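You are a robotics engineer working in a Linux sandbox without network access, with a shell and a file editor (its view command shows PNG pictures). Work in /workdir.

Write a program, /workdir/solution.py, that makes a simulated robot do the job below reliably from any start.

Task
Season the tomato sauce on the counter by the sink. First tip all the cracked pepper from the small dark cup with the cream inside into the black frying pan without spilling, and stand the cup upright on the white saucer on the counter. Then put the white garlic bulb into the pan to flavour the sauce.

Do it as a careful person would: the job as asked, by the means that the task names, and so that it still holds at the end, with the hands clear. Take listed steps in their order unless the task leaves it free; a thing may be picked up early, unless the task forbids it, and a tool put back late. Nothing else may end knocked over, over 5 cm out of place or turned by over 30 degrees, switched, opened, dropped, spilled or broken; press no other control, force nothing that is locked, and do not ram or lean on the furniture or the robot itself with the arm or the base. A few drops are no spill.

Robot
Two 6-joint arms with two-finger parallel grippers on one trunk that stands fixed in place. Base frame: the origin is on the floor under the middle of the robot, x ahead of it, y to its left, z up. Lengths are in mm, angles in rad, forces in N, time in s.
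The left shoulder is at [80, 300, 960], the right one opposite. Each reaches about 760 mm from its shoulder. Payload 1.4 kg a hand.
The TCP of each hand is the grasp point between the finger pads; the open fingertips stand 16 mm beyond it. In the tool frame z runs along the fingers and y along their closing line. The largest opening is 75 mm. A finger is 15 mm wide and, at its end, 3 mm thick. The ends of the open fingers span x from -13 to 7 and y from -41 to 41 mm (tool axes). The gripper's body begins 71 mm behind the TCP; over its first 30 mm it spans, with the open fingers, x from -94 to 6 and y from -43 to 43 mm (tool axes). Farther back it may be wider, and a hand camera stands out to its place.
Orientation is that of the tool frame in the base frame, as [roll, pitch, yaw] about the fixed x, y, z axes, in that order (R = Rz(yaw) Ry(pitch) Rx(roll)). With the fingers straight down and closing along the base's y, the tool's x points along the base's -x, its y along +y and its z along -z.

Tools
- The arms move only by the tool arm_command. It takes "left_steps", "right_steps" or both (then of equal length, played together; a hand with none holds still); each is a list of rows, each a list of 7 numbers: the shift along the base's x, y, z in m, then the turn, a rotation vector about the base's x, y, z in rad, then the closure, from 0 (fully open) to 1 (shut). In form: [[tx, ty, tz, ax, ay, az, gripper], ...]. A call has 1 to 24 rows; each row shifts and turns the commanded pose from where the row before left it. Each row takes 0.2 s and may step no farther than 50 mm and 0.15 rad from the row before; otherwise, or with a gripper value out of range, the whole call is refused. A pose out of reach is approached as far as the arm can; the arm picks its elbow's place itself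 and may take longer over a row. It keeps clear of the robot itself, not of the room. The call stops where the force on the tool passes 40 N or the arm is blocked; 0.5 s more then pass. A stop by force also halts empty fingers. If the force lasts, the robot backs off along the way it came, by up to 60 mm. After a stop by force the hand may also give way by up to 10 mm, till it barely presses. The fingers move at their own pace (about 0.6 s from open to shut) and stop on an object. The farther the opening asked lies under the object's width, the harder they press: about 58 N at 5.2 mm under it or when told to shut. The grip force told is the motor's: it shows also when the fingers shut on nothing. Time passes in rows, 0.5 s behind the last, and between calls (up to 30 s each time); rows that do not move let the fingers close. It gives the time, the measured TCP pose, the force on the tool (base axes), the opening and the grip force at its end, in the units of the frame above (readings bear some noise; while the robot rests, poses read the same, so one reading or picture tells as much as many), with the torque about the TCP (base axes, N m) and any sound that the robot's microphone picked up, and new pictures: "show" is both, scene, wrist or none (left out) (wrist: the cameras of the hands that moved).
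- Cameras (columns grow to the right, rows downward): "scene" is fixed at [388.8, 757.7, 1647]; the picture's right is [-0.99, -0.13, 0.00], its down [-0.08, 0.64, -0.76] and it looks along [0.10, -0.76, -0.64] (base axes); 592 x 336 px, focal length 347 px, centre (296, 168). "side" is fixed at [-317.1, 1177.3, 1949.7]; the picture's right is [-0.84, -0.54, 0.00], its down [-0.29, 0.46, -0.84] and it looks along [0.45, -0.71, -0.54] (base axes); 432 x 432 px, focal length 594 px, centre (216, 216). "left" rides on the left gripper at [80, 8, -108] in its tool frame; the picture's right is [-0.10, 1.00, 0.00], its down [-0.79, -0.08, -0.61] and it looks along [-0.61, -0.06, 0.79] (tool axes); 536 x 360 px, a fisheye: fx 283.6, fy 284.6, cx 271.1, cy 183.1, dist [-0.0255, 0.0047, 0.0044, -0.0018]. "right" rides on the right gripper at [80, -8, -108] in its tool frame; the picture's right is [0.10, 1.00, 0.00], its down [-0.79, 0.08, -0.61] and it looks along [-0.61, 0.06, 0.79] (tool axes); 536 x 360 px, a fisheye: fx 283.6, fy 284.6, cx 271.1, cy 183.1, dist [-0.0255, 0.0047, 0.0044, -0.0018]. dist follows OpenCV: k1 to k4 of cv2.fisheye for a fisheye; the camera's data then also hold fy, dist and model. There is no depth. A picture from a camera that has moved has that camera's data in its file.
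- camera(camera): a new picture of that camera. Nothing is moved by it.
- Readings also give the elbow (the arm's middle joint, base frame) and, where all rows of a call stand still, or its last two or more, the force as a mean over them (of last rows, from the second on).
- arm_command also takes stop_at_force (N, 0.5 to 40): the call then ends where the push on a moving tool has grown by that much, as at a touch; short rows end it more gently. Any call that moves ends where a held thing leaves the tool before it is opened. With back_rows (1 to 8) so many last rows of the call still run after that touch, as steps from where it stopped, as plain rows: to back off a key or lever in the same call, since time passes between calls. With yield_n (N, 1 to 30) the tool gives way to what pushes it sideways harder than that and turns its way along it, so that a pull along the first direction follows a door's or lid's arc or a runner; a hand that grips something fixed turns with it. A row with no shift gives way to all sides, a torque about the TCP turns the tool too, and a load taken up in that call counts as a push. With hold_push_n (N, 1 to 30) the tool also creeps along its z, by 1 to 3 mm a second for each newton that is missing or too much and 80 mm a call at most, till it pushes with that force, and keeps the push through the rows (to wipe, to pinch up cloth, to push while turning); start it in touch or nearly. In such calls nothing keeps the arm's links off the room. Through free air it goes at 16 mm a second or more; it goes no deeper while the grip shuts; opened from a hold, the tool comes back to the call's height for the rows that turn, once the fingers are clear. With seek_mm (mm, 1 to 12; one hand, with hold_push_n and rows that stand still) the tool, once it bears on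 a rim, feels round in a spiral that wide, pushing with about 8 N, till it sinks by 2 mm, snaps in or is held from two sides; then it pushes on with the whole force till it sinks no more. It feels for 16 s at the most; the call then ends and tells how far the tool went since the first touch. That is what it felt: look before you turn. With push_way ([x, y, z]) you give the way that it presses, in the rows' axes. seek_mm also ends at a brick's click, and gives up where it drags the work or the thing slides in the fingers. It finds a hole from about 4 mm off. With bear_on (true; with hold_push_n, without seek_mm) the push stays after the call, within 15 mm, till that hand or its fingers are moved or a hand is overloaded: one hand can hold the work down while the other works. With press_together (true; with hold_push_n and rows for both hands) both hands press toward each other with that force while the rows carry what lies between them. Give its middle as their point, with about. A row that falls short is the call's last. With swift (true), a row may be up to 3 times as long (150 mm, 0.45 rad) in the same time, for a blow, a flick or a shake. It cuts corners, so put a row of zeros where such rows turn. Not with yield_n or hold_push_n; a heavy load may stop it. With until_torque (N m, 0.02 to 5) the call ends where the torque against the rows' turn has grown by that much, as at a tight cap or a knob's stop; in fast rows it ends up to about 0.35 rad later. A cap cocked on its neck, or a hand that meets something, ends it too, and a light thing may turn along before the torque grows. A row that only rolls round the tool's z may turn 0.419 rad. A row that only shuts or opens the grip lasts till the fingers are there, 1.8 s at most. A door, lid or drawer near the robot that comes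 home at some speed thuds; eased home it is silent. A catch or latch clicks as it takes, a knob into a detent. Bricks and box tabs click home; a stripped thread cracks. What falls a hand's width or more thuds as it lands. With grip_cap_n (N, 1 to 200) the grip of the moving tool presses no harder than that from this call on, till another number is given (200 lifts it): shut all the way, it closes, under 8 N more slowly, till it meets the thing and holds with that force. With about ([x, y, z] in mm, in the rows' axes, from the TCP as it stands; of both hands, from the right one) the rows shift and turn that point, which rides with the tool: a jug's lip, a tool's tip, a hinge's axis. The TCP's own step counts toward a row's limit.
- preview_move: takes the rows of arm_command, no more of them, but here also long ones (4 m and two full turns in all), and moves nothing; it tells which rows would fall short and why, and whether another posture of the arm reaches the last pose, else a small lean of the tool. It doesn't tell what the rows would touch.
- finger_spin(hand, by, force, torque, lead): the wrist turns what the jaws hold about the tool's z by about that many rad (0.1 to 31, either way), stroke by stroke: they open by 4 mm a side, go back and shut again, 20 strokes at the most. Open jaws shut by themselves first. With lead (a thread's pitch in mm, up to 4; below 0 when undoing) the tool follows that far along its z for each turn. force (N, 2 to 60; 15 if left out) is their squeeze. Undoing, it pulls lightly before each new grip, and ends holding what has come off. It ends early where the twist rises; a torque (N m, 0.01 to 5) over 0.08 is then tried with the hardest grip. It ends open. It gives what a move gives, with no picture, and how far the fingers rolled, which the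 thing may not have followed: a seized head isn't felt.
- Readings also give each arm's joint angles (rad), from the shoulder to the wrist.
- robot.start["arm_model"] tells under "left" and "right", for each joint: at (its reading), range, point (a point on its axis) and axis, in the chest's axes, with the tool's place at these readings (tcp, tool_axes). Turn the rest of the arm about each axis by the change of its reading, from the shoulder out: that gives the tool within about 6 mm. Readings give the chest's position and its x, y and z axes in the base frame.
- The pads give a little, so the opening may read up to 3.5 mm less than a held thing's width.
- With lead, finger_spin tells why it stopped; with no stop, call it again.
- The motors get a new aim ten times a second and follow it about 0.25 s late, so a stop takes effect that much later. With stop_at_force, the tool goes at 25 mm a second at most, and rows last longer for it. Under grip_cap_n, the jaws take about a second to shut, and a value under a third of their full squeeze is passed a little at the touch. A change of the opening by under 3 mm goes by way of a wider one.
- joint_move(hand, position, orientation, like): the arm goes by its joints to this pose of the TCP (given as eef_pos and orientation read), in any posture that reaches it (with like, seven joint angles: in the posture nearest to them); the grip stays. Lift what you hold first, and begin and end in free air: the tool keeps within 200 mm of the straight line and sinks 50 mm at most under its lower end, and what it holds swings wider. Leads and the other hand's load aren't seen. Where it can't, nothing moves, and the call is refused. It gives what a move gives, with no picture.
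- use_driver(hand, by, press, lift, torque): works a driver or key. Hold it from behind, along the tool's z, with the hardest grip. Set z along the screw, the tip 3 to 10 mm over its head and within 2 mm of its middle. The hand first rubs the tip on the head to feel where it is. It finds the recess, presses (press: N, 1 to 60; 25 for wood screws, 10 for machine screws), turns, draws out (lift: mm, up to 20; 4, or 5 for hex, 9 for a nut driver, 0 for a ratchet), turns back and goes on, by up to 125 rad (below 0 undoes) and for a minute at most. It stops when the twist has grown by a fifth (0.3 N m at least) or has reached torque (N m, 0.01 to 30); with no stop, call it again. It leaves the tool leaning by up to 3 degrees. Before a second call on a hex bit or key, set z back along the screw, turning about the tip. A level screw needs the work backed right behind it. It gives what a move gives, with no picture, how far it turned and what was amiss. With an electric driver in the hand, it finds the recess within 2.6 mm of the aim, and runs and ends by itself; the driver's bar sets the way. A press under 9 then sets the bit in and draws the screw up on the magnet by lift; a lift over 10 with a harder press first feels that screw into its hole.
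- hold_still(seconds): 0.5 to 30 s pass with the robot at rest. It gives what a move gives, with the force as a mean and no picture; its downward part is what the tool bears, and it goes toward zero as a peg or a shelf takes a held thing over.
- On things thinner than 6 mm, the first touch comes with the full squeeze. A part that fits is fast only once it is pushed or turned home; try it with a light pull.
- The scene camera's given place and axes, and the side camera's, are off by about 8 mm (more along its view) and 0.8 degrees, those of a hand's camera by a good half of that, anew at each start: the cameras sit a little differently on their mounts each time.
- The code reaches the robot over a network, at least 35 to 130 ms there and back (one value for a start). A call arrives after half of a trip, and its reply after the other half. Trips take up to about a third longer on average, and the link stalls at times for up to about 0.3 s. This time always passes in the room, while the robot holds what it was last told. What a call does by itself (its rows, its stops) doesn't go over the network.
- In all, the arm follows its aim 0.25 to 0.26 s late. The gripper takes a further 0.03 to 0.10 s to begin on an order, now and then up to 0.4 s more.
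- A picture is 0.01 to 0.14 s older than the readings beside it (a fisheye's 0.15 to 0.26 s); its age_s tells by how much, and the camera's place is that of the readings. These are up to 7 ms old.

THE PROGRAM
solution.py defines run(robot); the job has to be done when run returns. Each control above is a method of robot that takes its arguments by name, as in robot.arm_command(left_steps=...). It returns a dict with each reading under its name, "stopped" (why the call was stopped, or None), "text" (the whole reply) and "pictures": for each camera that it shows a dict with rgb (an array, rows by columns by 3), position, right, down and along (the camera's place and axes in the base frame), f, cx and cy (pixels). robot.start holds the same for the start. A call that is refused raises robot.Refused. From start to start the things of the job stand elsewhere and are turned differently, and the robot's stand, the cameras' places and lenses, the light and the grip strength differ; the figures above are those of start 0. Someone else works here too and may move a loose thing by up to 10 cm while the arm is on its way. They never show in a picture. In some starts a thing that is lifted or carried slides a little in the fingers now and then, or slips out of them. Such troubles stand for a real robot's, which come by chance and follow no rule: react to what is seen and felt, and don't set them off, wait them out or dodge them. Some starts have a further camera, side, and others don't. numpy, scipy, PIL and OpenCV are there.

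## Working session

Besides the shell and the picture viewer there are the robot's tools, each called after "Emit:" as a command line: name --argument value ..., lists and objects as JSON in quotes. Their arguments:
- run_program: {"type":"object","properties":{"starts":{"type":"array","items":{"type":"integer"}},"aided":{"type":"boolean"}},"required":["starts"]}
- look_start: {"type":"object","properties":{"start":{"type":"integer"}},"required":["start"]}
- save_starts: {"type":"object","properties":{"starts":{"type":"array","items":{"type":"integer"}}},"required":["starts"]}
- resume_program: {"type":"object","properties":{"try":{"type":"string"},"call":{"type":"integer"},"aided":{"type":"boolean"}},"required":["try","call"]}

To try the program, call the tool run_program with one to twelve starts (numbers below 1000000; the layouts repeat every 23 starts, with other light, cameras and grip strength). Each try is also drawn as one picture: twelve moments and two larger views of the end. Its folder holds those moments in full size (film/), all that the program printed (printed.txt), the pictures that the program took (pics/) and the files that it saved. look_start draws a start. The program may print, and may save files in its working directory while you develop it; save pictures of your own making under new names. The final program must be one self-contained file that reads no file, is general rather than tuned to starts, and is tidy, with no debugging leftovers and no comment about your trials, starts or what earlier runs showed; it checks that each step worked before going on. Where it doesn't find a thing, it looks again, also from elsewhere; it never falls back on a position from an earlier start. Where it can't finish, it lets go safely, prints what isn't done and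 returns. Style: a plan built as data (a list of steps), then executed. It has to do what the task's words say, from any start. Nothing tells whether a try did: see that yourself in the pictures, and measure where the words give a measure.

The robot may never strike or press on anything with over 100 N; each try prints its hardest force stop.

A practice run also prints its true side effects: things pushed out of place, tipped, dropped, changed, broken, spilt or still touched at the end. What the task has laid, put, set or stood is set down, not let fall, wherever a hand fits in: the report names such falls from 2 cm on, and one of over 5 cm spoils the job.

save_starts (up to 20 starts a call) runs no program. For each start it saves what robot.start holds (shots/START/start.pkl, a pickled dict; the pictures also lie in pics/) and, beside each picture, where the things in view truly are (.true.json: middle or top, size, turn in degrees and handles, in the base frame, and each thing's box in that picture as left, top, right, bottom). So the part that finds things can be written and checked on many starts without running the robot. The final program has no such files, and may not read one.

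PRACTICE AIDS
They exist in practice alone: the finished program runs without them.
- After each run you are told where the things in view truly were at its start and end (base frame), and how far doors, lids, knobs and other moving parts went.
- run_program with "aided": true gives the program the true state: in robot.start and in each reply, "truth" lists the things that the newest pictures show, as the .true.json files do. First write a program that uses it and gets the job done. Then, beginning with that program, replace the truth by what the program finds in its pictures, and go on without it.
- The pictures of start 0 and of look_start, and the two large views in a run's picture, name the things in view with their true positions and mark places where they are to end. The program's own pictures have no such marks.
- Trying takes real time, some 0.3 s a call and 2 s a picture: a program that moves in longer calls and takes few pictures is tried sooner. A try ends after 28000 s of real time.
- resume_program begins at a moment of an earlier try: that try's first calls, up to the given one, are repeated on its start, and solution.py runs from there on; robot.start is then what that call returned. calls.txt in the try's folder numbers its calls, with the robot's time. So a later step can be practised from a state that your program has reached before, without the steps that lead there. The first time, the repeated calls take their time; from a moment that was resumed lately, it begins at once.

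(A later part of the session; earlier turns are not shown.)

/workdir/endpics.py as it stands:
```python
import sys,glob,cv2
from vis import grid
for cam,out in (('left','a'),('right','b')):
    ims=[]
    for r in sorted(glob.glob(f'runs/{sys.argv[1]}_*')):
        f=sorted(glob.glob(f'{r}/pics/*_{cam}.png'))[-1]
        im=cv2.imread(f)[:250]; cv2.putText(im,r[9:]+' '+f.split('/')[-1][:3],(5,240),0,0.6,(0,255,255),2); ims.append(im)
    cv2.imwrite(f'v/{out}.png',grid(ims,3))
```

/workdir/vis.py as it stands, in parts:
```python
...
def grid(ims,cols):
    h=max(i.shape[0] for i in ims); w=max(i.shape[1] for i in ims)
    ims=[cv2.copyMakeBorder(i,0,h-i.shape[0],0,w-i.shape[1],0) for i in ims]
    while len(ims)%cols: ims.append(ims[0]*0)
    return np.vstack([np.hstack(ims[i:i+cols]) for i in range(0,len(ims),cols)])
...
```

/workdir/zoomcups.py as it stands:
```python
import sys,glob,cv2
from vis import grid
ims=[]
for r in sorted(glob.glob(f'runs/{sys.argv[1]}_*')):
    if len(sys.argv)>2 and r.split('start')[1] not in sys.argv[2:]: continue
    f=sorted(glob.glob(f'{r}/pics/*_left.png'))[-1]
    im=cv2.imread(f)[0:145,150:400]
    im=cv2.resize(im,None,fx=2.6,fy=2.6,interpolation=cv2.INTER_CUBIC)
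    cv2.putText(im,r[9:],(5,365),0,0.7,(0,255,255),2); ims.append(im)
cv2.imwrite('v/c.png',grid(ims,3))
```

View /workdir/v/c.png

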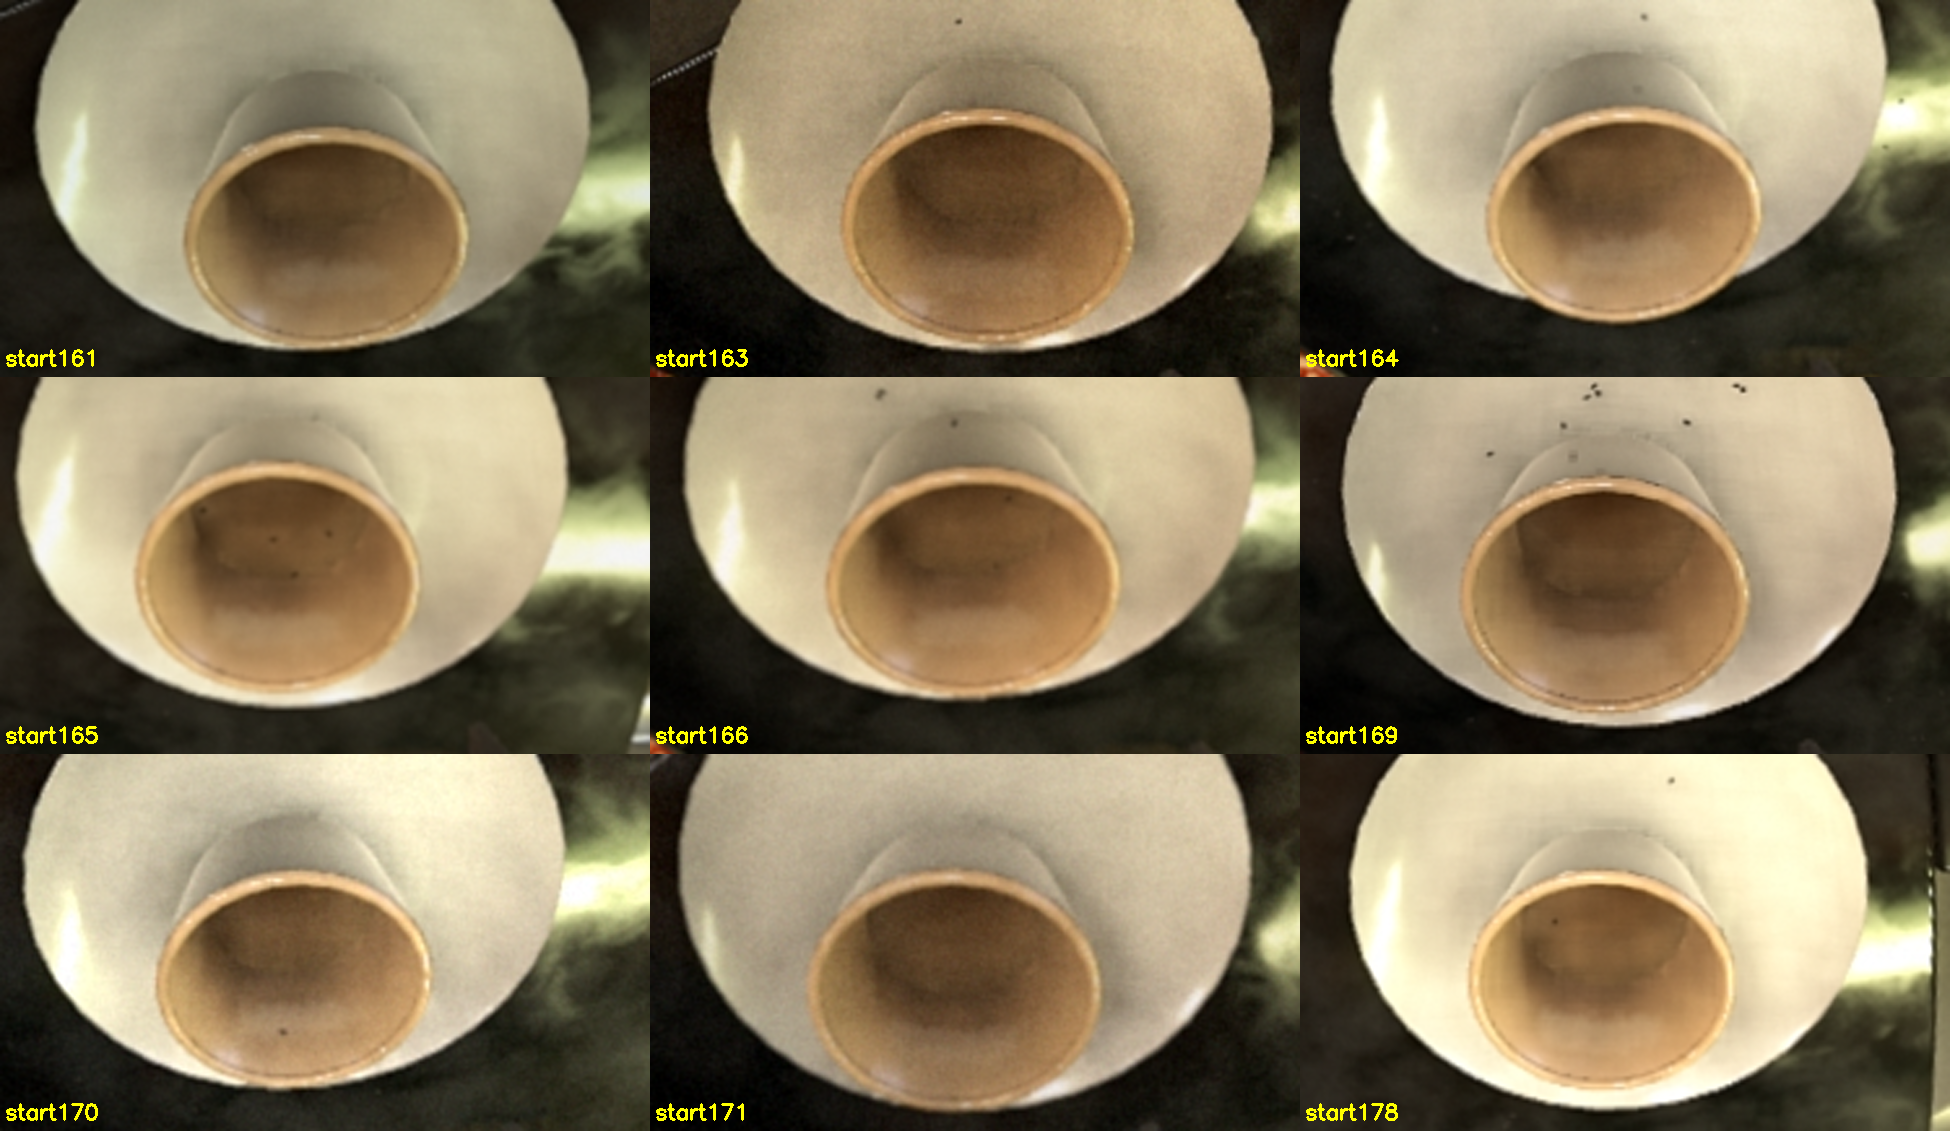

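```bash
cd /workdir && cat > zoomcups2.py <<'EOF'
import sys,glob,cv2
from vis import grid
ims=[]
for n in sys.argv[1:]:
  for r in sorted(glob.glob(f'runs/{n}_*')):
    f=sorted(glob.glob(f'{r}/pics/*_left.png'))[-1]
    im=cv2.imread(f)[0:150,200:350]
    im=cv2.resize(im,None,fx=2.2,fy=2.2,interpolation=cv2.INTER_CUBIC)
    cv2.putText(im,r[5:],(5,320),0,0.6,(0,255,255),2); ims.append(im)
cv2.imwrite('v/c.png',grid(ims,6))
EOF
python zoomcups2.py 039; ls runs/042_start165/pics runs/042_start165/film; cat runs/042_start165/calls.txt | cut -c1-150 | sed -n 20,50p
```

```text
runs/042_start165/film:
00_0s.png
01_7s.png
02_20s.png
03_25s.png
04_31s.png
05_37s.png
06_49s.png
07_54s.png
08_60s.png
09_65s.png
10_75s.png
11_75s.png

runs/042_start165/pics:
000_left.json
000_left.png
000_right.json
000_right.png
000_scene.json
000_scene.png
000_side.json
000_side.png
003_left.json
003_left.png
007_right.json
007_right.png
010_right.json
010_right.png
018_left.json
018_left.png
023_left.json
023_left.png
026_left.json
026_left.png
029_left.json
029_left.png
036_left.json
036_left.png
041_left.json
041_left.png
046_left.json
046_left.png
049_right.json
049_right.png
058_right.json
058_right.png
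20 34.1 s arm_command
21 34.2 s camera
22 37.1 s arm_command
23 37.2 s camera
24 42.1 s arm_command
25 47.0 s arm_command
26 49.0 s arm_command
27 51.6 s arm_command
28 51.7 s camera
29 53.2 s arm_command
30 54.0 s arm_command
31 54.8 s arm_command
32 54.9 s camera
33 57.0 s arm_command
34 58.2 s arm_command
35 59.8 s arm_command
36 59.9 s camera
37 61.9 s arm_command
38 64.7 s arm_command
39 64.8 s camera
40 66.5 s arm_command
41 67.3 s arm_command
42 68.1 s arm_command
43 70.0 s arm_command
44 71.2 s arm_command
45 72.2 s arm_command
46 72.3 s camera
47 74.2 s arm_command
48 75.4 s arm_command
```

View /workdir/v/c.png

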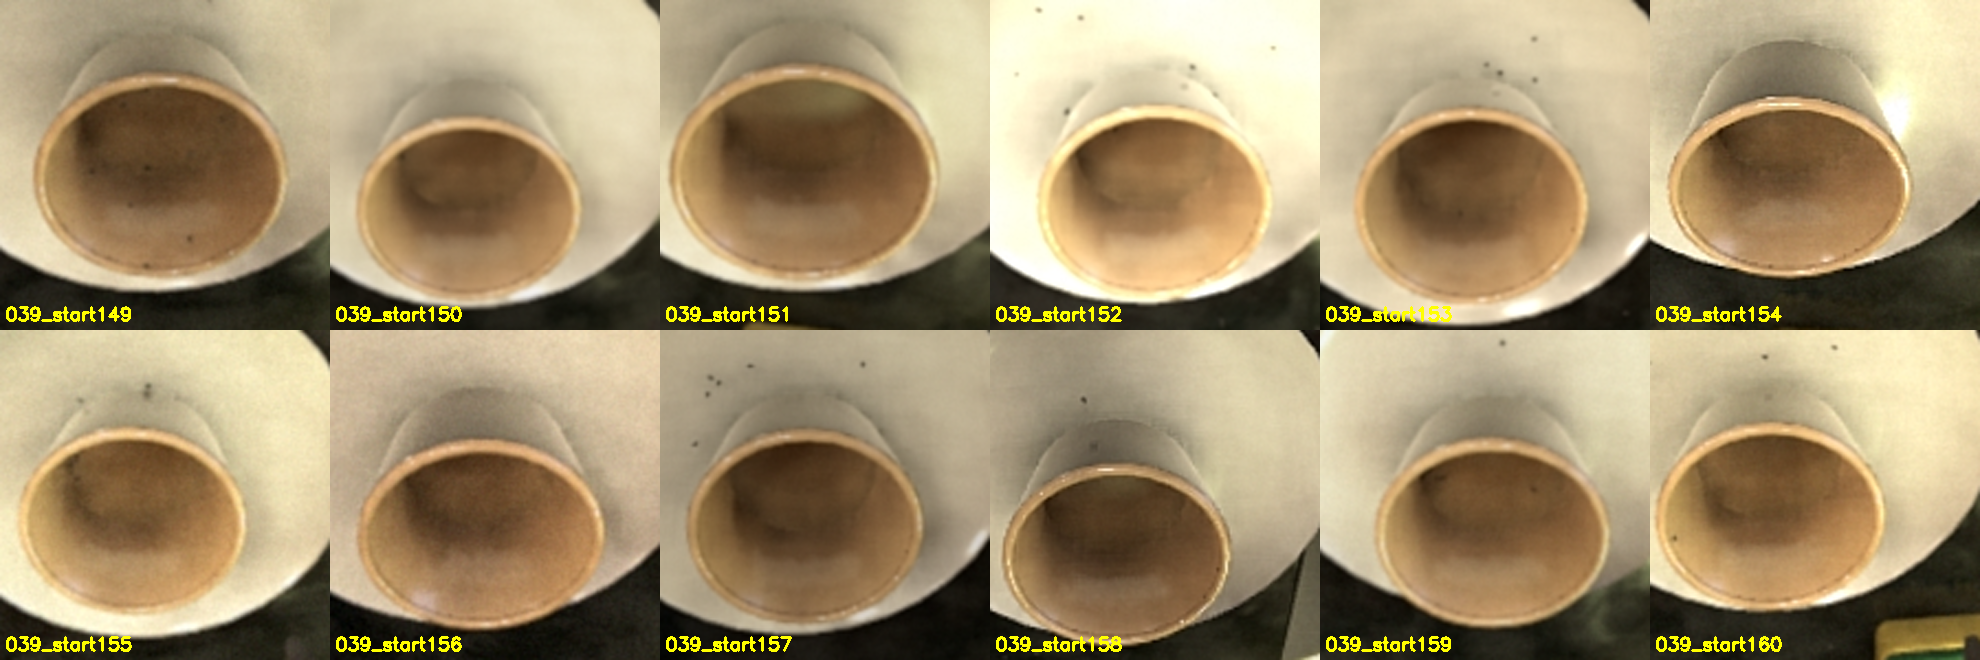

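```bash
cd /workdir && python zoomcups2.py 022; grep -n "def pour" -A22 final_candidate_1.py | sed -n 1,70p | grep -n "def pour(self" -A22; cat churn.py | head -40
```

```text
25:892:    def pour(self):
26-893-        arm, pan = self.left, self.places["pan"]
27-894-        path = [(tcp + SAG, axes) for tcp, axes in pouring_path(arm, self.hold, pan)]
28-895-        brink = int(np.searchsorted(POUR_TILTS, HOLDING_TILT))
29-896-        arm.travel(*path[0])
30-897-        arm.follow(path[1:brink], pace=25.0, rest=1)
31-898-        if not self.note(self.view(self.right), "pan") or apart(self.places["pan"], pan) > 35.0:
32-899-            arm.follow(path[brink - 2::-1], pace=25.0)
33-900-            raise Setback("the pan is not seen under the cup")
34-901-        arm.follow(path[brink:], pace=20.0, turn_pace=0.035, rest=4)
35-902-        reached = np.arccos((arm.axes @ self.hold.axis)[2])
36-903-        if reached > EMPTYING_TILT:
37-904-            self.done.add(PEPPER_IN)
38-905-        arm.follow(path[-2::-1])
39-906-        if PEPPER_IN not in self.done:
40-907-            raise Setback("the cup did not tip far enough")
41-908-
42-909-    def stand_cup(self):
43-910-        arm, saucer = self.left, self.places["saucer"]
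44-911-        heading = arm.heading_to(saucer)
45-912-        beside = at_height(saucer, 170.0) - 70.0 * ahead(heading) - 40.0 * ahead(heading + np.pi / 2)
46-913-        arm.go(beside, upright_axes(self.hold, heading), rest=2)
47-914-        self.expect(arm, "saucer")
import glob,sys,cv2,numpy as np
for r in sorted(glob.glob('runs/'+sys.argv[1]+'_*')):
    F=sorted(glob.glob(r+'/pics/*_right.png'))[1:]
    I=[cv2.GaussianBlur(cv2.imread(f,0).astype(np.float32),(0,0),1) for f in F]
    print(r[5:],*['%.3f'%np.abs(a/a.mean()-b/b.mean())[40:140,180:360].mean() for a,b in zip(I,I[1:])],open(r+'/printed.txt').read().split('\n')[0][-100:])
```

View /workdir/v/c.png

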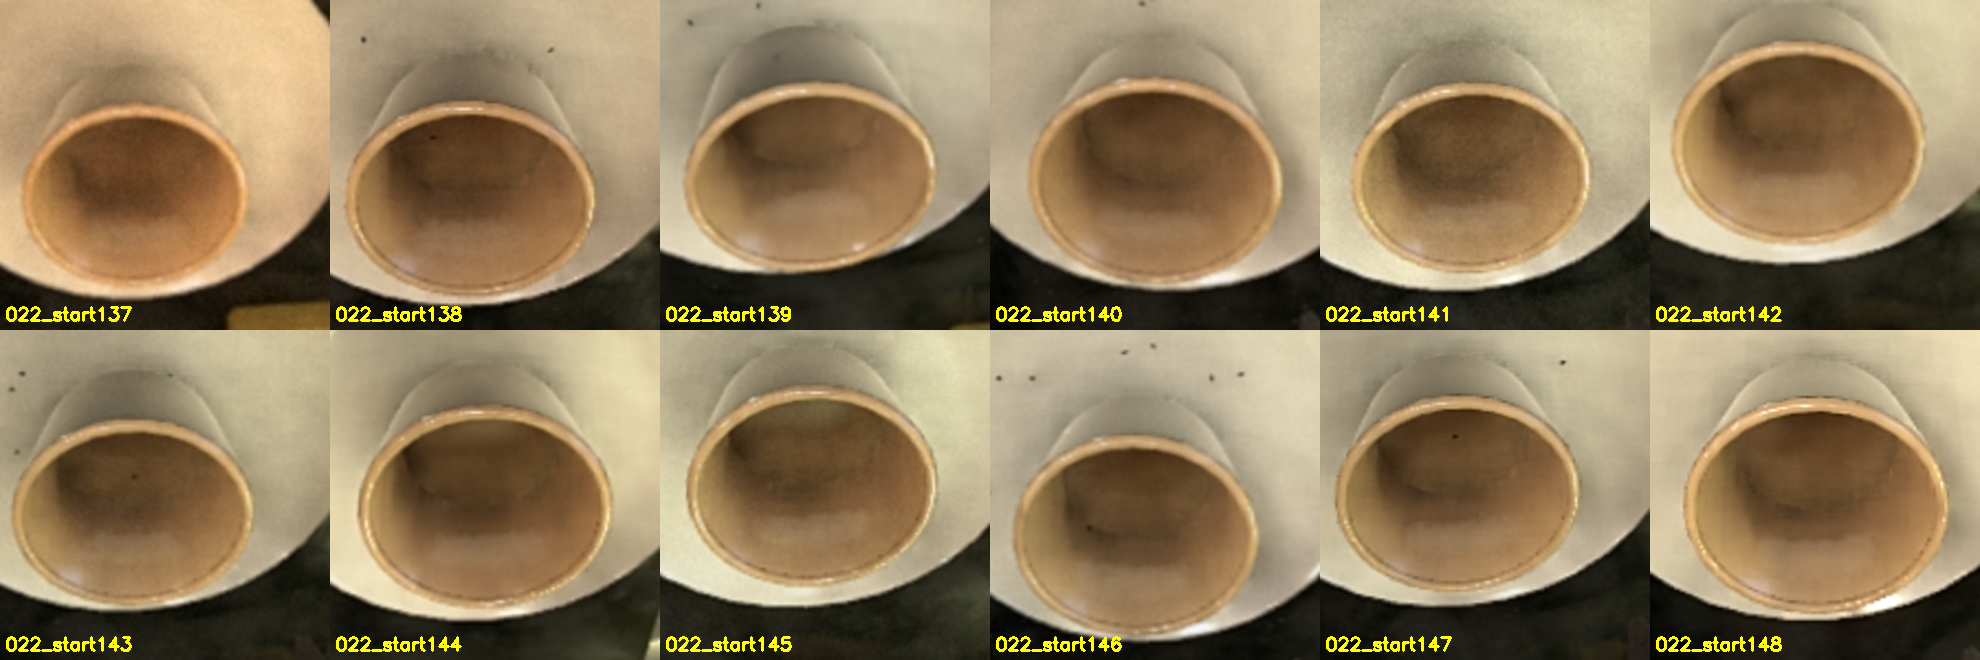

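Emit:
run_program --starts '[172,173,174,175,176,177,179,180,181,182,183,700001]'

```text
start 172: the program ran to its end; ended at 69 s after 49 calls; force stops 0; side effects: none; picture: runs/043_start172/film.png
truly, at the start (base frame, mm): pepper cup middle [660.0, 283.0, 895.0], turned -90.0 degrees; frying pan middle [690.0, -7.0, 928.0], turned -35.0 degrees; saucer middle [510.0, 333.0, 882.0], turned -90.0 degrees; garlic bulb middle [580.0, -164.0, 896.0], turned -90.0 degrees; dishwasher start button middle [412.0, -230.0, 751.0], slid to -0.0 (shut 0.0, open 2.0); dishwasher power button middle [412.0, 110.0, 751.0], slid to -0.0 (shut 0.0, open 2.0); dishwasher program dial middle [403.0, 50.0, 757.0], turned to 0.0 degrees (shut 0.0, open 240.0); lower oven mode dial middle [384.0, -529.0, 989.0], turned to 0.0 degrees (shut 0.0, open 270.0); sponge middle [750.0, 380.0, 886.0]
truly, at the end (base frame, mm): pepper cup middle [510.0, 334.0, 909.0], turned -81.0 degrees; frying pan middle [690.0, -7.0, 928.0], turned -35.0 degrees; saucer middle [510.0, 333.0, 882.0], turned -90.0 degrees; garlic bulb middle [538.0, 27.0, 908.0], turned -91.0 degrees; lower oven mode dial middle [384.0, -529.0, 989.0], turned to 0.0 degrees (shut 0.0, open 270.0); dishwasher start button middle [412.0, -230.0, 751.0], slid to -0.0 (shut 0.0, open 2.0); dishwasher power button middle [412.0, 110.0, 751.0], slid to -0.0 (shut 0.0, open 2.0); dishwasher program dial middle [403.0, 50.0, 757.0], turned to 0.0 degrees (shut 0.0, open 240.0)
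truly, parts that move: dishwasher start button slides from 0 (shut) to 2 (open) mm: -0 at the start, -0 to -0 on the way, -0 at the end; dishwasher power button slides from 0 (shut) to 2 (open) mm: -0 at the start, -0 to -0 on the way, -0 at the end; dishwasher program dial turns from 0 (shut) to 240 (open) degrees: 0 at the start, 0 to 0 on the way, 0 at the end; lower oven mode dial turns from 0 (shut) to 270 (open) degrees: 0 at the start, 0 to 0 on the way, 0 at the end; dish soap pump slides from 0 (shut) to 13 (open) mm: -0 at the start, -0 to -0 on the way, -0 at the end; dishwasher door turns from 0 (shut) to 88 (open) degrees: -0 at the start, -0 to -0 on the way, -0 at the end
Done: the pepper is in the pan.
Done: the cup stands on the saucer.
Done: the garlic is in the pan.

start 173: the program ran to its end; ended at 73 s after 49 calls; force stops 0; side effects: none; picture: runs/043_start173/film.png
truly, at the start (base frame, mm): pepper cup middle [679.0, 93.0, 895.0], turned 90.0 degrees; frying pan middle [640.0, -245.0, 928.0], turned -35.0 degrees; saucer middle [448.0, 227.0, 882.0], turned 103.0 degrees; garlic bulb middle [520.0, -385.0, 896.0], turned -90.0 degrees; dishwasher start button middle [362.0, -380.0, 751.0], slid to -0.0 (shut 0.0, open 2.0); dishwasher program dial middle [353.0, -100.0, 757.0], turned to 0.0 degrees (shut 0.0, open 240.0); dishwasher power button middle [362.0, -40.0, 751.0], slid to -0.0 (shut 0.0, open 2.0); sponge middle [700.0, 230.0, 886.0]
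truly, at the end (base frame, mm): pepper cup middle [450.0, 223.0, 909.0], turned 96.0 degrees; frying pan middle [640.0, -245.0, 928.0], turned -35.0 degrees; saucer middle [448.0, 227.0, 882.0], turned 103.0 degrees; garlic bulb middle [509.0, -187.0, 909.0], turned -97.0 degrees; dishwasher program dial middle [353.0, -100.0, 757.0], turned to 0.0 degrees (shut 0.0, open 240.0); dishwasher start button middle [362.0, -380.0, 751.0], slid to -0.0 (shut 0.0, open 2.0); dishwasher power button middle [362.0, -40.0, 751.0], slid to -0.0 (shut 0.0, open 2.0); sponge middle [700.0, 230.0, 886.0]
truly, parts that move: dishwasher start button slides from 0 (shut) to 2 (open) mm: -0 at the start, -0 to -0 on the way, -0 at the end; dishwasher program dial turns from 0 (shut) to 240 (open) degrees: 0 at the start, 0 to 0 on the way, 0 at the end; dishwasher power button slides from 0 (shut) to 2 (open) mm: -0 at the start, -0 to -0 on the way, -0 at the end; dish soap pump slides from 0 (shut) to 13 (open) mm: -0 at the start, -0 to -0 on the way, -0 at the end; lower oven mode dial turns from 0 (shut) to 270 (open) degrees: 0 at the start, 0 to 0 on the way, 0 at the end; dishwasher door turns from 0 (shut) to 88 (open) degrees: -0 at the start, -0 to -0 on the way, -0 at the end
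Done: the pepper is in the pan.
Done: the cup stands on the saucer.
Done: the garlic is in the pan.

start 174: the program ran to its end; ended at 77 s after 49 calls; force stops 0; side effects: none; picture: runs/043_start174/film.png
truly, at the start (base frame, mm): pepper cup middle [699.0, 225.0, 895.0], turned 7.0 degrees; frying pan middle [653.0, -120.0, 928.0], turned -35.0 degrees; saucer middle [465.0, 335.0, 882.0], turned 79.0 degrees; garlic bulb middle [533.0, -260.0, 896.0], turned -90.0 degrees; dishwasher start button middle [312.0, -280.0, 751.0], slid to -0.0 (shut 0.0, open 2.0)
truly, at the end (base frame, mm): pepper cup middle [464.0, 335.0, 909.0], turned 23.0 degrees; frying pan middle [653.0, -120.0, 928.0], turned -35.0 degrees; saucer middle [465.0, 335.0, 882.0], turned 79.0 degrees; garlic bulb middle [517.0, -73.0, 908.0], turned -2.0 degrees; sponge middle [650.0, 330.0, 886.0]; dishwasher program dial middle [303.0, 0.0, 757.0], turned to 0.0 degrees (shut 0.0, open 240.0)
truly, parts that move: dishwasher start button slides from 0 (shut) to 2 (open) mm: -0 at the start, -0 to -0 on the way, -0 at the end; dishwasher power button slides from 0 (shut) to 2 (open) mm: -0 at the start, -0 to -0 on the way, -0 at the end; dishwasher program dial turns from 0 (shut) to 240 (open) degrees: 0 at the start, 0 to 0 on the way, 0 at the end; dish soap pump slides from 0 (shut) to 13 (open) mm: -0 at the start, -0 to -0 on the way, -0 at the end; lower oven mode dial turns from 0 (shut) to 270 (open) degrees: 0 at the start, 0 to 0 on the way, 0 at the end
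Done: the pepper is in the pan.
Done: the cup stands on the saucer.
Done: the garlic is in the pan.

start 175: the program ran to its end; ended at 74 s after 48 calls; force stops 0; side effects: none; picture: runs/043_start175/film.png
truly, at the start (base frame, mm): pepper cup middle [592.0, 295.0, 895.0], turned 6.0 degrees; frying pan middle [596.0, -70.0, 928.0], turned -35.0 degrees; saucer middle [416.0, 270.0, 882.0], turned -90.0 degrees; garlic bulb middle [476.0, -210.0, 896.0], turned -90.0 degrees; dishwasher start button middle [362.0, -230.0, 751.0], slid to -0.0 (shut 0.0, open 2.0); dishwasher program dial middle [353.0, 50.0, 757.0], turned to 0.0 degrees (shut 0.0, open 240.0); dishwasher power button middle [362.0, 110.0, 751.0], slid to -0.0 (shut 0.0, open 2.0)
truly, at the end (base frame, mm): pepper cup middle [413.0, 275.0, 909.0], turned 7.0 degrees; frying pan middle [596.0, -70.0, 928.0], turned -35.0 degrees; saucer middle [416.0, 270.0, 882.0], turned -90.0 degrees; garlic bulb middle [470.0, -25.0, 909.0], turned -2.0 degrees; dishwasher start button middle [362.0, -230.0, 751.0], slid to -0.0 (shut 0.0, open 2.0); dishwasher power button middle [362.0, 110.0, 751.0], slid to -0.0 (shut 0.0, open 2.0); dishwasher program dial middle [353.0, 50.0, 757.0], turned to 0.0 degrees (shut 0.0, open 240.0); sponge middle [700.0, 380.0, 886.0]
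truly, parts that move: dishwasher start button slides from 0 (shut) to 2 (open) mm: -0 at the start, -0 to -0 on the way, -0 at the end; dishwasher program dial turns from 0 (shut) to 240 (open) degrees: 0 at the start, 0 to 0 on the way, 0 at the end; dishwasher power button slides from 0 (shut) to 2 (open) mm: -0 at the start, -0 to -0 on the way, -0 at the end; lower oven mode dial turns from 0 (shut) to 270 (open) degrees: 0 at the start, 0 to 0 on the way, 0 at the end; dish soap pump slides from 0 (shut) to 13 (open) mm: -0 at the start, -0 to -0 on the way, -0 at the end; dishwasher door turns from 0 (shut) to 88 (open) degrees: -0 at the start, -0 to -0 on the way, -0 at the end
Done: the pepper is in the pan.
Done: the cup stands on the saucer.
Done: the garlic is in the pan.

start 176: the program ran to its end; ended at 69 s after 48 calls; force stops 0; side effects: none; picture: runs/043_start176/film.png
truly, at the start (base frame, mm): pepper cup middle [560.0, 235.0, 895.0], turned 61.0 degrees; frying pan middle [585.0, -120.0, 928.0], turned -35.0 degrees; saucer middle [405.0, 220.0, 882.0], turned -90.0 degrees; garlic bulb middle [465.0, -260.0, 896.0], turned -90.0 degrees; dishwasher start button middle [362.0, -280.0, 751.0], slid to -0.0 (shut 0.0, open 2.0); lower oven mode dial middle [334.0, -579.0, 989.0], turned to 0.0 degrees (shut 0.0, open 270.0); dishwasher program dial middle [353.0, 0.0, 757.0], turned to 0.0 degrees (shut 0.0, open 240.0); dishwasher power button middle [362.0, 60.0, 751.0], slid to -0.0 (shut 0.0, open 2.0); sponge middle [700.0, 330.0, 886.0]
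truly, at the end (base frame, mm): pepper cup middle [406.0, 221.0, 909.0], turned 60.0 degrees; frying pan middle [585.0, -120.0, 928.0], turned -35.0 degrees; saucer middle [405.0, 220.0, 882.0], turned -90.0 degrees; garlic bulb middle [449.0, -77.0, 909.0], turned -3.0 degrees; dishwasher start button middle [362.0, -280.0, 751.0], slid to -0.0 (shut 0.0, open 2.0); lower oven mode dial middle [334.0, -579.0, 989.0], turned to 0.0 degrees (shut 0.0, open 270.0); dishwasher power button middle [362.0, 60.0, 751.0], slid to -0.0 (shut 0.0, open 2.0); dishwasher program dial middle [353.0, 0.0, 757.0], turned to 0.0 degrees (shut 0.0, open 240.0); sponge middle [700.0, 330.0, 886.0]
truly, parts that move: dishwasher start button slides from 0 (shut) to 2 (open) mm: -0 at the start, -0 to -0 on the way, -0 at the end; lower oven mode dial turns from 0 (shut) to 270 (open) degrees: 0 at the start, 0 to 0 on the way, 0 at the end; dishwasher program dial turns from 0 (shut) to 240 (open) degrees: 0 at the start, 0 to 0 on the way, 0 at the end; dishwasher power button slides from 0 (shut) to 2 (open) mm: -0 at the start, -0 to -0 on the way, -0 at the end; dish soap pump slides from 0 (shut) to 13 (open) mm: -0 at the start, -0 to -0 on the way, -0 at the end; dishwasher door turns from 0 (shut) to 88 (open) degrees: -0 at the start, -0 to -0 on the way, -0 at the end
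Done: the pepper is in the pan.
Done: the cup stands on the saucer.
Done: the garlic is in the pan.

start 177: the program ran to its end; ended at 73 s after 50 calls; force stops 0; side effects: none; picture: runs/043_start177/film.png
truly, at the start (base frame, mm): pepper cup middle [629.0, 120.0, 895.0], turned -90.0 degrees; frying pan middle [659.0, -170.0, 928.0], turned -35.0 degrees; saucer middle [538.0, 288.0, 882.0], turned -91.0 degrees; garlic bulb middle [539.0, -310.0, 896.0], turned -90.0 degrees; dishwasher start button middle [412.0, -330.0, 751.0], slid to -0.0 (shut 0.0, open 2.0); dishwasher program dial middle [403.0, -50.0, 757.0], turned to 0.0 degrees (shut 0.0, open 240.0); dishwasher power button middle [412.0, 10.0, 751.0], slid to -0.0 (shut 0.0, open 2.0); sponge middle [750.0, 280.0, 886.0]
truly, at the end (base frame, mm): pepper cup middle [542.0, 283.0, 909.0], turned -67.0 degrees; frying pan middle [659.0, -170.0, 928.0], turned -35.0 degrees; saucer middle [538.0, 288.0, 882.0], turned -92.0 degrees; garlic bulb middle [509.0, -119.0, 907.0], turned -20.0 degrees; dishwasher start button middle [412.0, -330.0, 751.0], slid to -0.0 (shut 0.0, open 2.0); dishwasher program dial middle [403.0, -50.0, 757.0], turned to 0.0 degrees (shut 0.0, open 240.0); dishwasher power button middle [412.0, 10.0, 751.0], slid to -0.0 (shut 0.0, open 2.0)
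truly, parts that move: dishwasher start button slides from 0 (shut) to 2 (open) mm: -0 at the start, -0 to -0 on the way, -0 at the end; dishwasher program dial turns from 0 (shut) to 240 (open) degrees: 0 at the start, 0 to 0 on the way, 0 at the end; dishwasher power button slides from 0 (shut) to 2 (open) mm: -0 at the start, -0 to -0 on the way, -0 at the end; dish soap pump slides from 0 (shut) to 13 (open) mm: -0 at the start, -0 to -0 on the way, -0 at the end; lower oven mode dial turns from 0 (shut) to 270 (open) degrees: 0 at the start, 0 to 0 on the way, 0 at the end; dishwasher door turns from 0 (shut) to 88 (open) degrees: -0 at the start, -0 to -0 on the way, -0 at the end
Done: the pepper is in the pan.
Done: the cup stands on the saucer.
Done: the garlic is in the pan.

start 179: the program ran to its end; ended at 73 s after 49 calls; force stops 0; side effects: none; picture: runs/043_start179/film.png
truly, at the start (base frame, mm): pepper cup middle [628.0, 221.0, 895.0], turned 62.0 degrees; frying pan middle [640.0, -148.0, 928.0], turned -35.0 degrees; saucer middle [460.0, 192.0, 882.0], turned -90.0 degrees; garlic bulb middle [520.0, -288.0, 896.0], turned -90.0 degrees; dishwasher start button middle [362.0, -280.0, 751.0], slid to -0.0 (shut 0.0, open 2.0); dishwasher power button middle [362.0, 60.0, 751.0], slid to -0.0 (shut 0.0, open 2.0); lower oven mode dial middle [334.0, -579.0, 989.0], turned to 0.0 degrees (shut 0.0, open 270.0); dishwasher program dial middle [353.0, 0.0, 757.0], turned to 0.0 degrees (shut 0.0, open 240.0); sponge middle [700.0, 330.0, 886.0]
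truly, at the end (base frame, mm): pepper cup middle [460.0, 195.0, 909.0], turned 57.0 degrees; frying pan middle [640.0, -148.0, 928.0], turned -35.0 degrees; saucer middle [460.0, 192.0, 882.0], turned -90.0 degrees; garlic bulb middle [501.0, -96.0, 908.0], turned -6.0 degrees; dishwasher start button middle [362.0, -280.0, 751.0], slid to -0.0 (shut 0.0, open 2.0); lower oven mode dial middle [334.0, -579.0, 989.0], turned to 0.0 degrees (shut 0.0, open 270.0); dishwasher power button middle [362.0, 60.0, 751.0], slid to -0.0 (shut 0.0, open 2.0); dishwasher program dial middle [353.0, 0.0, 757.0], turned to 0.0 degrees (shut 0.0, open 240.0); sponge middle [700.0, 330.0, 886.0]
truly, parts that move: dishwasher start button slides from 0 (shut) to 2 (open) mm: -0 at the start, -0 to -0 on the way, -0 at the end; dishwasher power button slides from 0 (shut) to 2 (open) mm: -0 at the start, -0 to -0 on the way, -0 at the end; lower oven mode dial turns from 0 (shut) to 270 (open) degrees: 0 at the start, 0 to 0 on the way, 0 at the end; dishwasher program dial turns from 0 (shut) to 240 (open) degrees: 0 at the start, 0 to 0 on the way, 0 at the end; dish soap pump slides from 0 (shut) to 13 (open) mm: -0 at the start, -0 to -0 on the way, -0 at the end
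Done: the pepper is in the pan.
Done: the cup stands on the saucer.
Done: the garlic is in the pan.

start 180: the program ran to its end; ended at 70 s after 48 calls; force stops 0; side effects: none; picture: runs/043_start180/film.png
truly, at the start (base frame, mm): pepper cup middle [634.0, 178.0, 895.0], turned 165.0 degrees; frying pan middle [630.0, -170.0, 928.0], turned -35.0 degrees; saucer middle [450.0, 170.0, 882.0], turned -90.0 degrees; garlic bulb middle [510.0, -310.0, 896.0], turned -90.0 degrees; dishwasher start button middle [412.0, -330.0, 751.0], slid to -0.0 (shut 0.0, open 2.0); dishwasher program dial middle [403.0, -50.0, 757.0], turned to 0.0 degrees (shut 0.0, open 240.0); dishwasher power button middle [412.0, 10.0, 751.0], slid to -0.0 (shut 0.0, open 2.0); sponge middle [750.0, 280.0, 886.0]
truly, at the end (base frame, mm): pepper cup middle [455.0, 171.0, 909.0], turned 163.0 degrees; frying pan middle [630.0, -170.0, 928.0], turned -35.0 degrees; saucer middle [450.0, 170.0, 882.0], turned -90.0 degrees; garlic bulb middle [495.0, -120.0, 908.0], turned -5.0 degrees; dishwasher start button middle [412.0, -330.0, 751.0], slid to -0.0 (shut 0.0, open 2.0); dishwasher program dial middle [403.0, -50.0, 757.0], turned to 0.0 degrees (shut 0.0, open 240.0); dishwasher power button middle [412.0, 10.0, 751.0], slid to -0.0 (shut 0.0, open 2.0); lower oven mode dial middle [384.0, -629.0, 989.0], turned to 0.0 degrees (shut 0.0, open 270.0)
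truly, parts that move: dishwasher start button slides from 0 (shut) to 2 (open) mm: -0 at the start, -0 to -0 on the way, -0 at the end; dishwasher program dial turns from 0 (shut) to 240 (open) degrees: 0 at the start, 0 to 0 on the way, 0 at the end; dishwasher power button slides from 0 (shut) to 2 (open) mm: -0 at the start, -0 to -0 on the way, -0 at the end; dish soap pump slides from 0 (shut) to 13 (open) mm: -0 at the start, -0 to -0 on the way, -0 at the end; lower oven mode dial turns from 0 (shut) to 270 (open) degrees: 0 at the start, 0 to 0 on the way, 0 at the end; dishwasher door turns from 0 (shut) to 88 (open) degrees: -0 at the start, -0 to -0 on the way, -0 at the end
Done: the pepper is in the pan.
Done: the cup stands on the saucer.
Done: the garlic is in the pan.

start 181: the program ran to its end; ended at 74 s after 51 calls; force stops 0; side effects: none; picture: runs/043_start181/film.png
truly, at the start (base frame, mm): pepper cup middle [578.0, 170.0, 895.0], turned -90.0 degrees; frying pan middle [608.0, -120.0, 928.0], turned -35.0 degrees; saucer middle [457.0, 350.0, 882.0], turned -41.0 degrees; garlic bulb middle [488.0, -260.0, 896.0], turned -90.0 degrees; dishwasher start button middle [362.0, -280.0, 751.0], slid to -0.0 (shut 0.0, open 2.0); dishwasher power button middle [362.0, 60.0, 751.0], slid to -0.0 (shut 0.0, open 2.0); dishwasher program dial middle [353.0, 0.0, 757.0], turned to 0.0 degrees (shut 0.0, open 240.0); sponge middle [700.0, 330.0, 886.0]
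truly, at the end (base frame, mm): pepper cup middle [461.0, 351.0, 909.0], turned -68.0 degrees; frying pan middle [608.0, -120.0, 928.0], turned -35.0 degrees; saucer middle [457.0, 350.0, 882.0], turned -41.0 degrees; garlic bulb middle [479.0, -73.0, 908.0], turned -18.0 degrees; dishwasher start button middle [362.0, -280.0, 751.0], slid to -0.0 (shut 0.0, open 2.0); dishwasher power button middle [362.0, 60.0, 751.0], slid to -0.0 (shut 0.0, open 2.0); dishwasher program dial middle [353.0, 0.0, 757.0], turned to 0.0 degrees (shut 0.0, open 240.0); sponge middle [700.0, 330.0, 886.0]
truly, parts that move: dishwasher start button slides from 0 (shut) to 2 (open) mm: -0 at the start, -0 to -0 on the way, -0 at the end; dishwasher power button slides from 0 (shut) to 2 (open) mm: -0 at the start, -0 to -0 on the way, -0 at the end; dishwasher program dial turns from 0 (shut) to 240 (open) degrees: 0 at the start, 0 to 0 on the way, 0 at the end; lower oven mode dial turns from 0 (shut) to 270 (open) degrees: 0 at the start, 0 to 0 on the way, 0 at the end; dish soap pump slides from 0 (shut) to 13 (open) mm: -0 at the start, -0 to -0 on the way, -0 at the end; dishwasher door turns from 0 (shut) to 88 (open) degrees: -0 at the start, -0 to -0 on the way, -0 at the end
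Done: the pepper is in the pan.
Done: the cup stands on the saucer.
Done: the garlic is in the pan.

start 182: the program ran to its end; ended at 71 s after 50 calls; force stops 0; side effects: none; picture: runs/043_start182/film.png
truly, at the start (base frame, mm): pepper cup middle [720.0, 170.0, 895.0], turned -90.0 degrees; frying pan middle [750.0, -120.0, 928.0], turned -35.0 degrees; saucer middle [479.0, 311.0, 882.0], turned -77.0 degrees; garlic bulb middle [630.0, -260.0, 896.0], turned -90.0 degrees; dishwasher start button middle [412.0, -280.0, 751.0], slid to -0.0 (shut 0.0, open 2.0); dishwasher power button middle [412.0, 60.0, 751.0], slid to -0.0 (shut 0.0, open 2.0); dishwasher program dial middle [403.0, 0.0, 757.0], turned to 0.0 degrees (shut 0.0, open 240.0); sponge middle [750.0, 330.0, 886.0]
truly, at the end (base frame, mm): pepper cup middle [483.0, 308.0, 909.0], turned -90.0 degrees; frying pan middle [750.0, -120.0, 928.0], turned -35.0 degrees; saucer middle [479.0, 311.0, 882.0], turned -77.0 degrees; garlic bulb middle [600.0, -70.0, 907.0], turned -98.0 degrees; dishwasher start button middle [412.0, -280.0, 751.0], slid to -0.0 (shut 0.0, open 2.0); lower oven mode dial middle [384.0, -579.0, 989.0], turned to 0.0 degrees (shut 0.0, open 270.0); dishwasher power button middle [412.0, 60.0, 751.0], slid to -0.0 (shut 0.0, open 2.0); dishwasher program dial middle [403.0, 0.0, 757.0], turned to 0.0 degrees (shut 0.0, open 240.0)
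truly, parts that move: dishwasher start button slides from 0 (shut) to 2 (open) mm: -0 at the start, -0 to -0 on the way, -0 at the end; dishwasher power button slides from 0 (shut) to 2 (open) mm: -0 at the start, -0 to -0 on the way, -0 at the end; dishwasher program dial turns from 0 (shut) to 240 (open) degrees: 0 at the start, 0 to 0 on the way, 0 at the end; lower oven mode dial turns from 0 (shut) to 270 (open) degrees: 0 at the start, 0 to 0 on the way, 0 at the end; dish soap pump slides from 0 (shut) to 13 (open) mm: -0 at the start, -0 to -0 on the way, -0 at the end
Done: the pepper is in the pan.
Done: the cup stands on the saucer.
Done: the garlic is in the pan.

start 183: the program ran to its end; ended at 69 s after 46 calls; force stops 0; side effects: none; picture: runs/043_start183/film.png
truly, at the start (base frame, mm): pepper cup middle [732.0, 183.0, 895.0], turned 172.0 degrees; frying pan middle [659.0, -170.0, 928.0], turned -35.0 degrees; saucer middle [470.0, 237.0, 882.0], turned 79.0 degrees; garlic bulb middle [539.0, -310.0, 896.0], turned -90.0 degrees; dishwasher start button middle [312.0, -330.0, 751.0], slid to -0.0 (shut 0.0, open 2.0); dishwasher program dial middle [303.0, -50.0, 757.0], turned to 0.0 degrees (shut 0.0, open 240.0)
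truly, at the end (base frame, mm): pepper cup middle [480.0, 233.0, 909.0], turned 160.0 degrees; frying pan middle [659.0, -170.0, 928.0], turned -35.0 degrees; saucer middle [470.0, 237.0, 882.0], turned 79.0 degrees; garlic bulb middle [513.0, -121.0, 908.0], turned -12.0 degrees; dishwasher start button middle [312.0, -330.0, 751.0], slid to -0.0 (shut 0.0, open 2.0); sponge middle [650.0, 280.0, 886.0]; dishwasher program dial middle [303.0, -50.0, 757.0], turned to 0.0 degrees (shut 0.0, open 240.0)
truly, parts that move: dishwasher start button slides from 0 (shut) to 2 (open) mm: -0 at the start, -0 to -0 on the way, -0 at the end; dishwasher program dial turns from 0 (shut) to 240 (open) degrees: 0 at the start, 0 to 0 on the way, 0 at the end; dishwasher power button slides from 0 (shut) to 2 (open) mm: -0 at the start, -0 to -0 on the way, -0 at the end; dish soap pump slides from 0 (shut) to 13 (open) mm: -0 at the start, -0 to -0 on the way, -0 at the end; tap lever turns from 0 (shut) to 40 (open) degrees: 0 at the start, 0 to 0 on the way, 0 at the end; lower oven mode dial turns from 0 (shut) to 270 (open) degrees: 0 at the start, 0 to 0 on the way, 0 at the end
Done: the pepper is in the pan.
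Done: the cup stands on the saucer.
Done: the garlic is in the pan.

start 700001: the program ran to its end; ended at 71 s after 48 calls; force stops 0; side effects: none; picture: runs/043_start700001/film.png
truly, at the start (base frame, mm): pepper cup middle [634.0, 178.0, 895.0], turned 165.0 degrees; frying pan middle [630.0, -170.0, 928.0], turned -35.0 degrees; saucer middle [450.0, 170.0, 882.0], turned -90.0 degrees; garlic bulb middle [510.0, -310.0, 896.0], turned -90.0 degrees; dishwasher start button middle [412.0, -330.0, 751.0], slid to -0.0 (shut 0.0, open 2.0); dishwasher program dial middle [403.0, -50.0, 757.0], turned to 0.0 degrees (shut 0.0, open 240.0); dishwasher power button middle [412.0, 10.0, 751.0], slid to -0.0 (shut 0.0, open 2.0); lower oven mode dial middle [384.0, -629.0, 989.0], turned to 0.0 degrees (shut 0.0, open 270.0); sponge middle [750.0, 280.0, 886.0]
truly, at the end (base frame, mm): pepper cup middle [455.0, 170.0, 909.0], turned 162.0 degrees; frying pan middle [630.0, -170.0, 928.0], turned -35.0 degrees; saucer middle [450.0, 170.0, 882.0], turned -90.0 degrees; garlic bulb middle [489.0, -121.0, 909.0], turned -20.0 degrees; dishwasher start button middle [412.0, -330.0, 751.0], slid to -0.0 (shut 0.0, open 2.0); dishwasher program dial middle [403.0, -50.0, 757.0], turned to 0.0 degrees (shut 0.0, open 240.0); dishwasher power button middle [412.0, 10.0, 751.0], slid to -0.0 (shut 0.0, open 2.0); lower oven mode dial middle [384.0, -629.0, 989.0], turned to 0.0 degrees (shut 0.0, open 270.0)
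truly, parts that move: dishwasher start button slides from 0 (shut) to 2 (open) mm: -0 at the start, -0 to -0 on the way, -0 at the end; dishwasher program dial turns from 0 (shut) to 240 (open) degrees: 0 at the start, 0 to 0 on the way, 0 at the end; dishwasher power button slides from 0 (shut) to 2 (open) mm: -0 at the start, -0 to -0 on the way, -0 at the end; lower oven mode dial turns from 0 (shut) to 270 (open) degrees: 0 at the start, 0 to 0 on the way, 0 at the end; dish soap pump slides from 0 (shut) to 13 (open) mm: -0 at the start, -0 to -0 on the way, -0 at the end; dishwasher door turns from 0 (shut) to 88 (open) degrees: -0 at the start, -0 to -0 on the way, -0 at the end
Done: the pepper is in the pan.
Done: the cup stands on the saucer.
Done: the garlic is in the pan.
```

```bash
cd /workdir && python endpics.py 043 && python zoomcups.py 043 && cmp solution.py final_candidate_3.py && echo same && for r in runs/042_* runs/043_*; do echo "$r $(grep -c 'Could not' $r/printed.txt) $(tail -1 $r/calls.txt)"; done; ls runs/043_start172; cat slides.py
```

```text
same
runs/042_start161 0 49 75.3 s arm_command
runs/042_start162 0 48 74.2 s arm_command
runs/042_start163 0 49 74.3 s arm_command
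runs/042_start164 0 48 73.0 s arm_command
runs/042_start165 0 48 75.4 s arm_command
runs/042_start166 0 48 74.5 s arm_command
runs/042_start167 0 47 73.8 s arm_command
runs/042_start168 0 51 79.2 s arm_command
runs/042_start169 0 46 71.1 s arm_command
runs/042_start170 0 49 72.2 s arm_command
runs/042_start171 0 47 69.9 s arm_command
runs/042_start178 0 49 78.0 s arm_command
runs/043_start172 0 49 69.2 s arm_command
runs/043_start173 0 49 73.3 s arm_command
runs/043_start174 0 49 76.7 s arm_command
runs/043_start175 0 48 73.5 s arm_command
runs/043_start176 0 48 68.8 s arm_command
runs/043_start177 0 50 72.8 s arm_command
runs/043_start179 0 49 73.1 s arm_command
runs/043_start180 0 48 70.5 s arm_command
runs/043_start181 0 51 74.4 s arm_command
runs/043_start182 0 50 71.1 s arm_command
runs/043_start183 0 46 68.6 s arm_command
runs/043_start700001 0 48 71.1 s arm_command
calls.txt
film
film.png
pics
printed.txt
solution.py
import pickle,glob,sys,numpy as np
from scipy.spatial.transform import Rotation as R
np.set_printoptions(precision=0,suppress=True,linewidth=200)
for r in sorted(glob.glob('runs/'+sys.argv[1])):
    try: L=pickle.load(open(r+'/log.pkl','rb'))
    except OSError: continue
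    out=r[5:8]+'_'+r[14:]
    for h,name in(('left','pepper cup'),('right','garlic bulb')):
        G=[l for l in L[1:] if h+'_steps' in l.get('args',{}) and l['args'][h+'_steps'][0][6]==1]
        if not G: continue
        A=R.from_euler('xyz',G[0][h+'_orientation']).as_matrix(); g=[l[h+'_finger_gap'] for l in G]
        out+=' | %.0fN lean %.2f '%(G[0][h+'_grip_force'],np.arccos(-A[2,2]))+' '.join('%s%.1f'%('' if i==0 else '%s%d:'%(G[i].get('step','x')[:2],i),x) for i,x in enumerate(g) if i==0 or abs(x-g[i-1])>0.25)
    H=[l['seen']['find_hold'] for l in L[1:] if l.get('seen',{}).get('find_hold') is not None]
    print(out,*[H[i][0] for i in(0,-1) if H])
```

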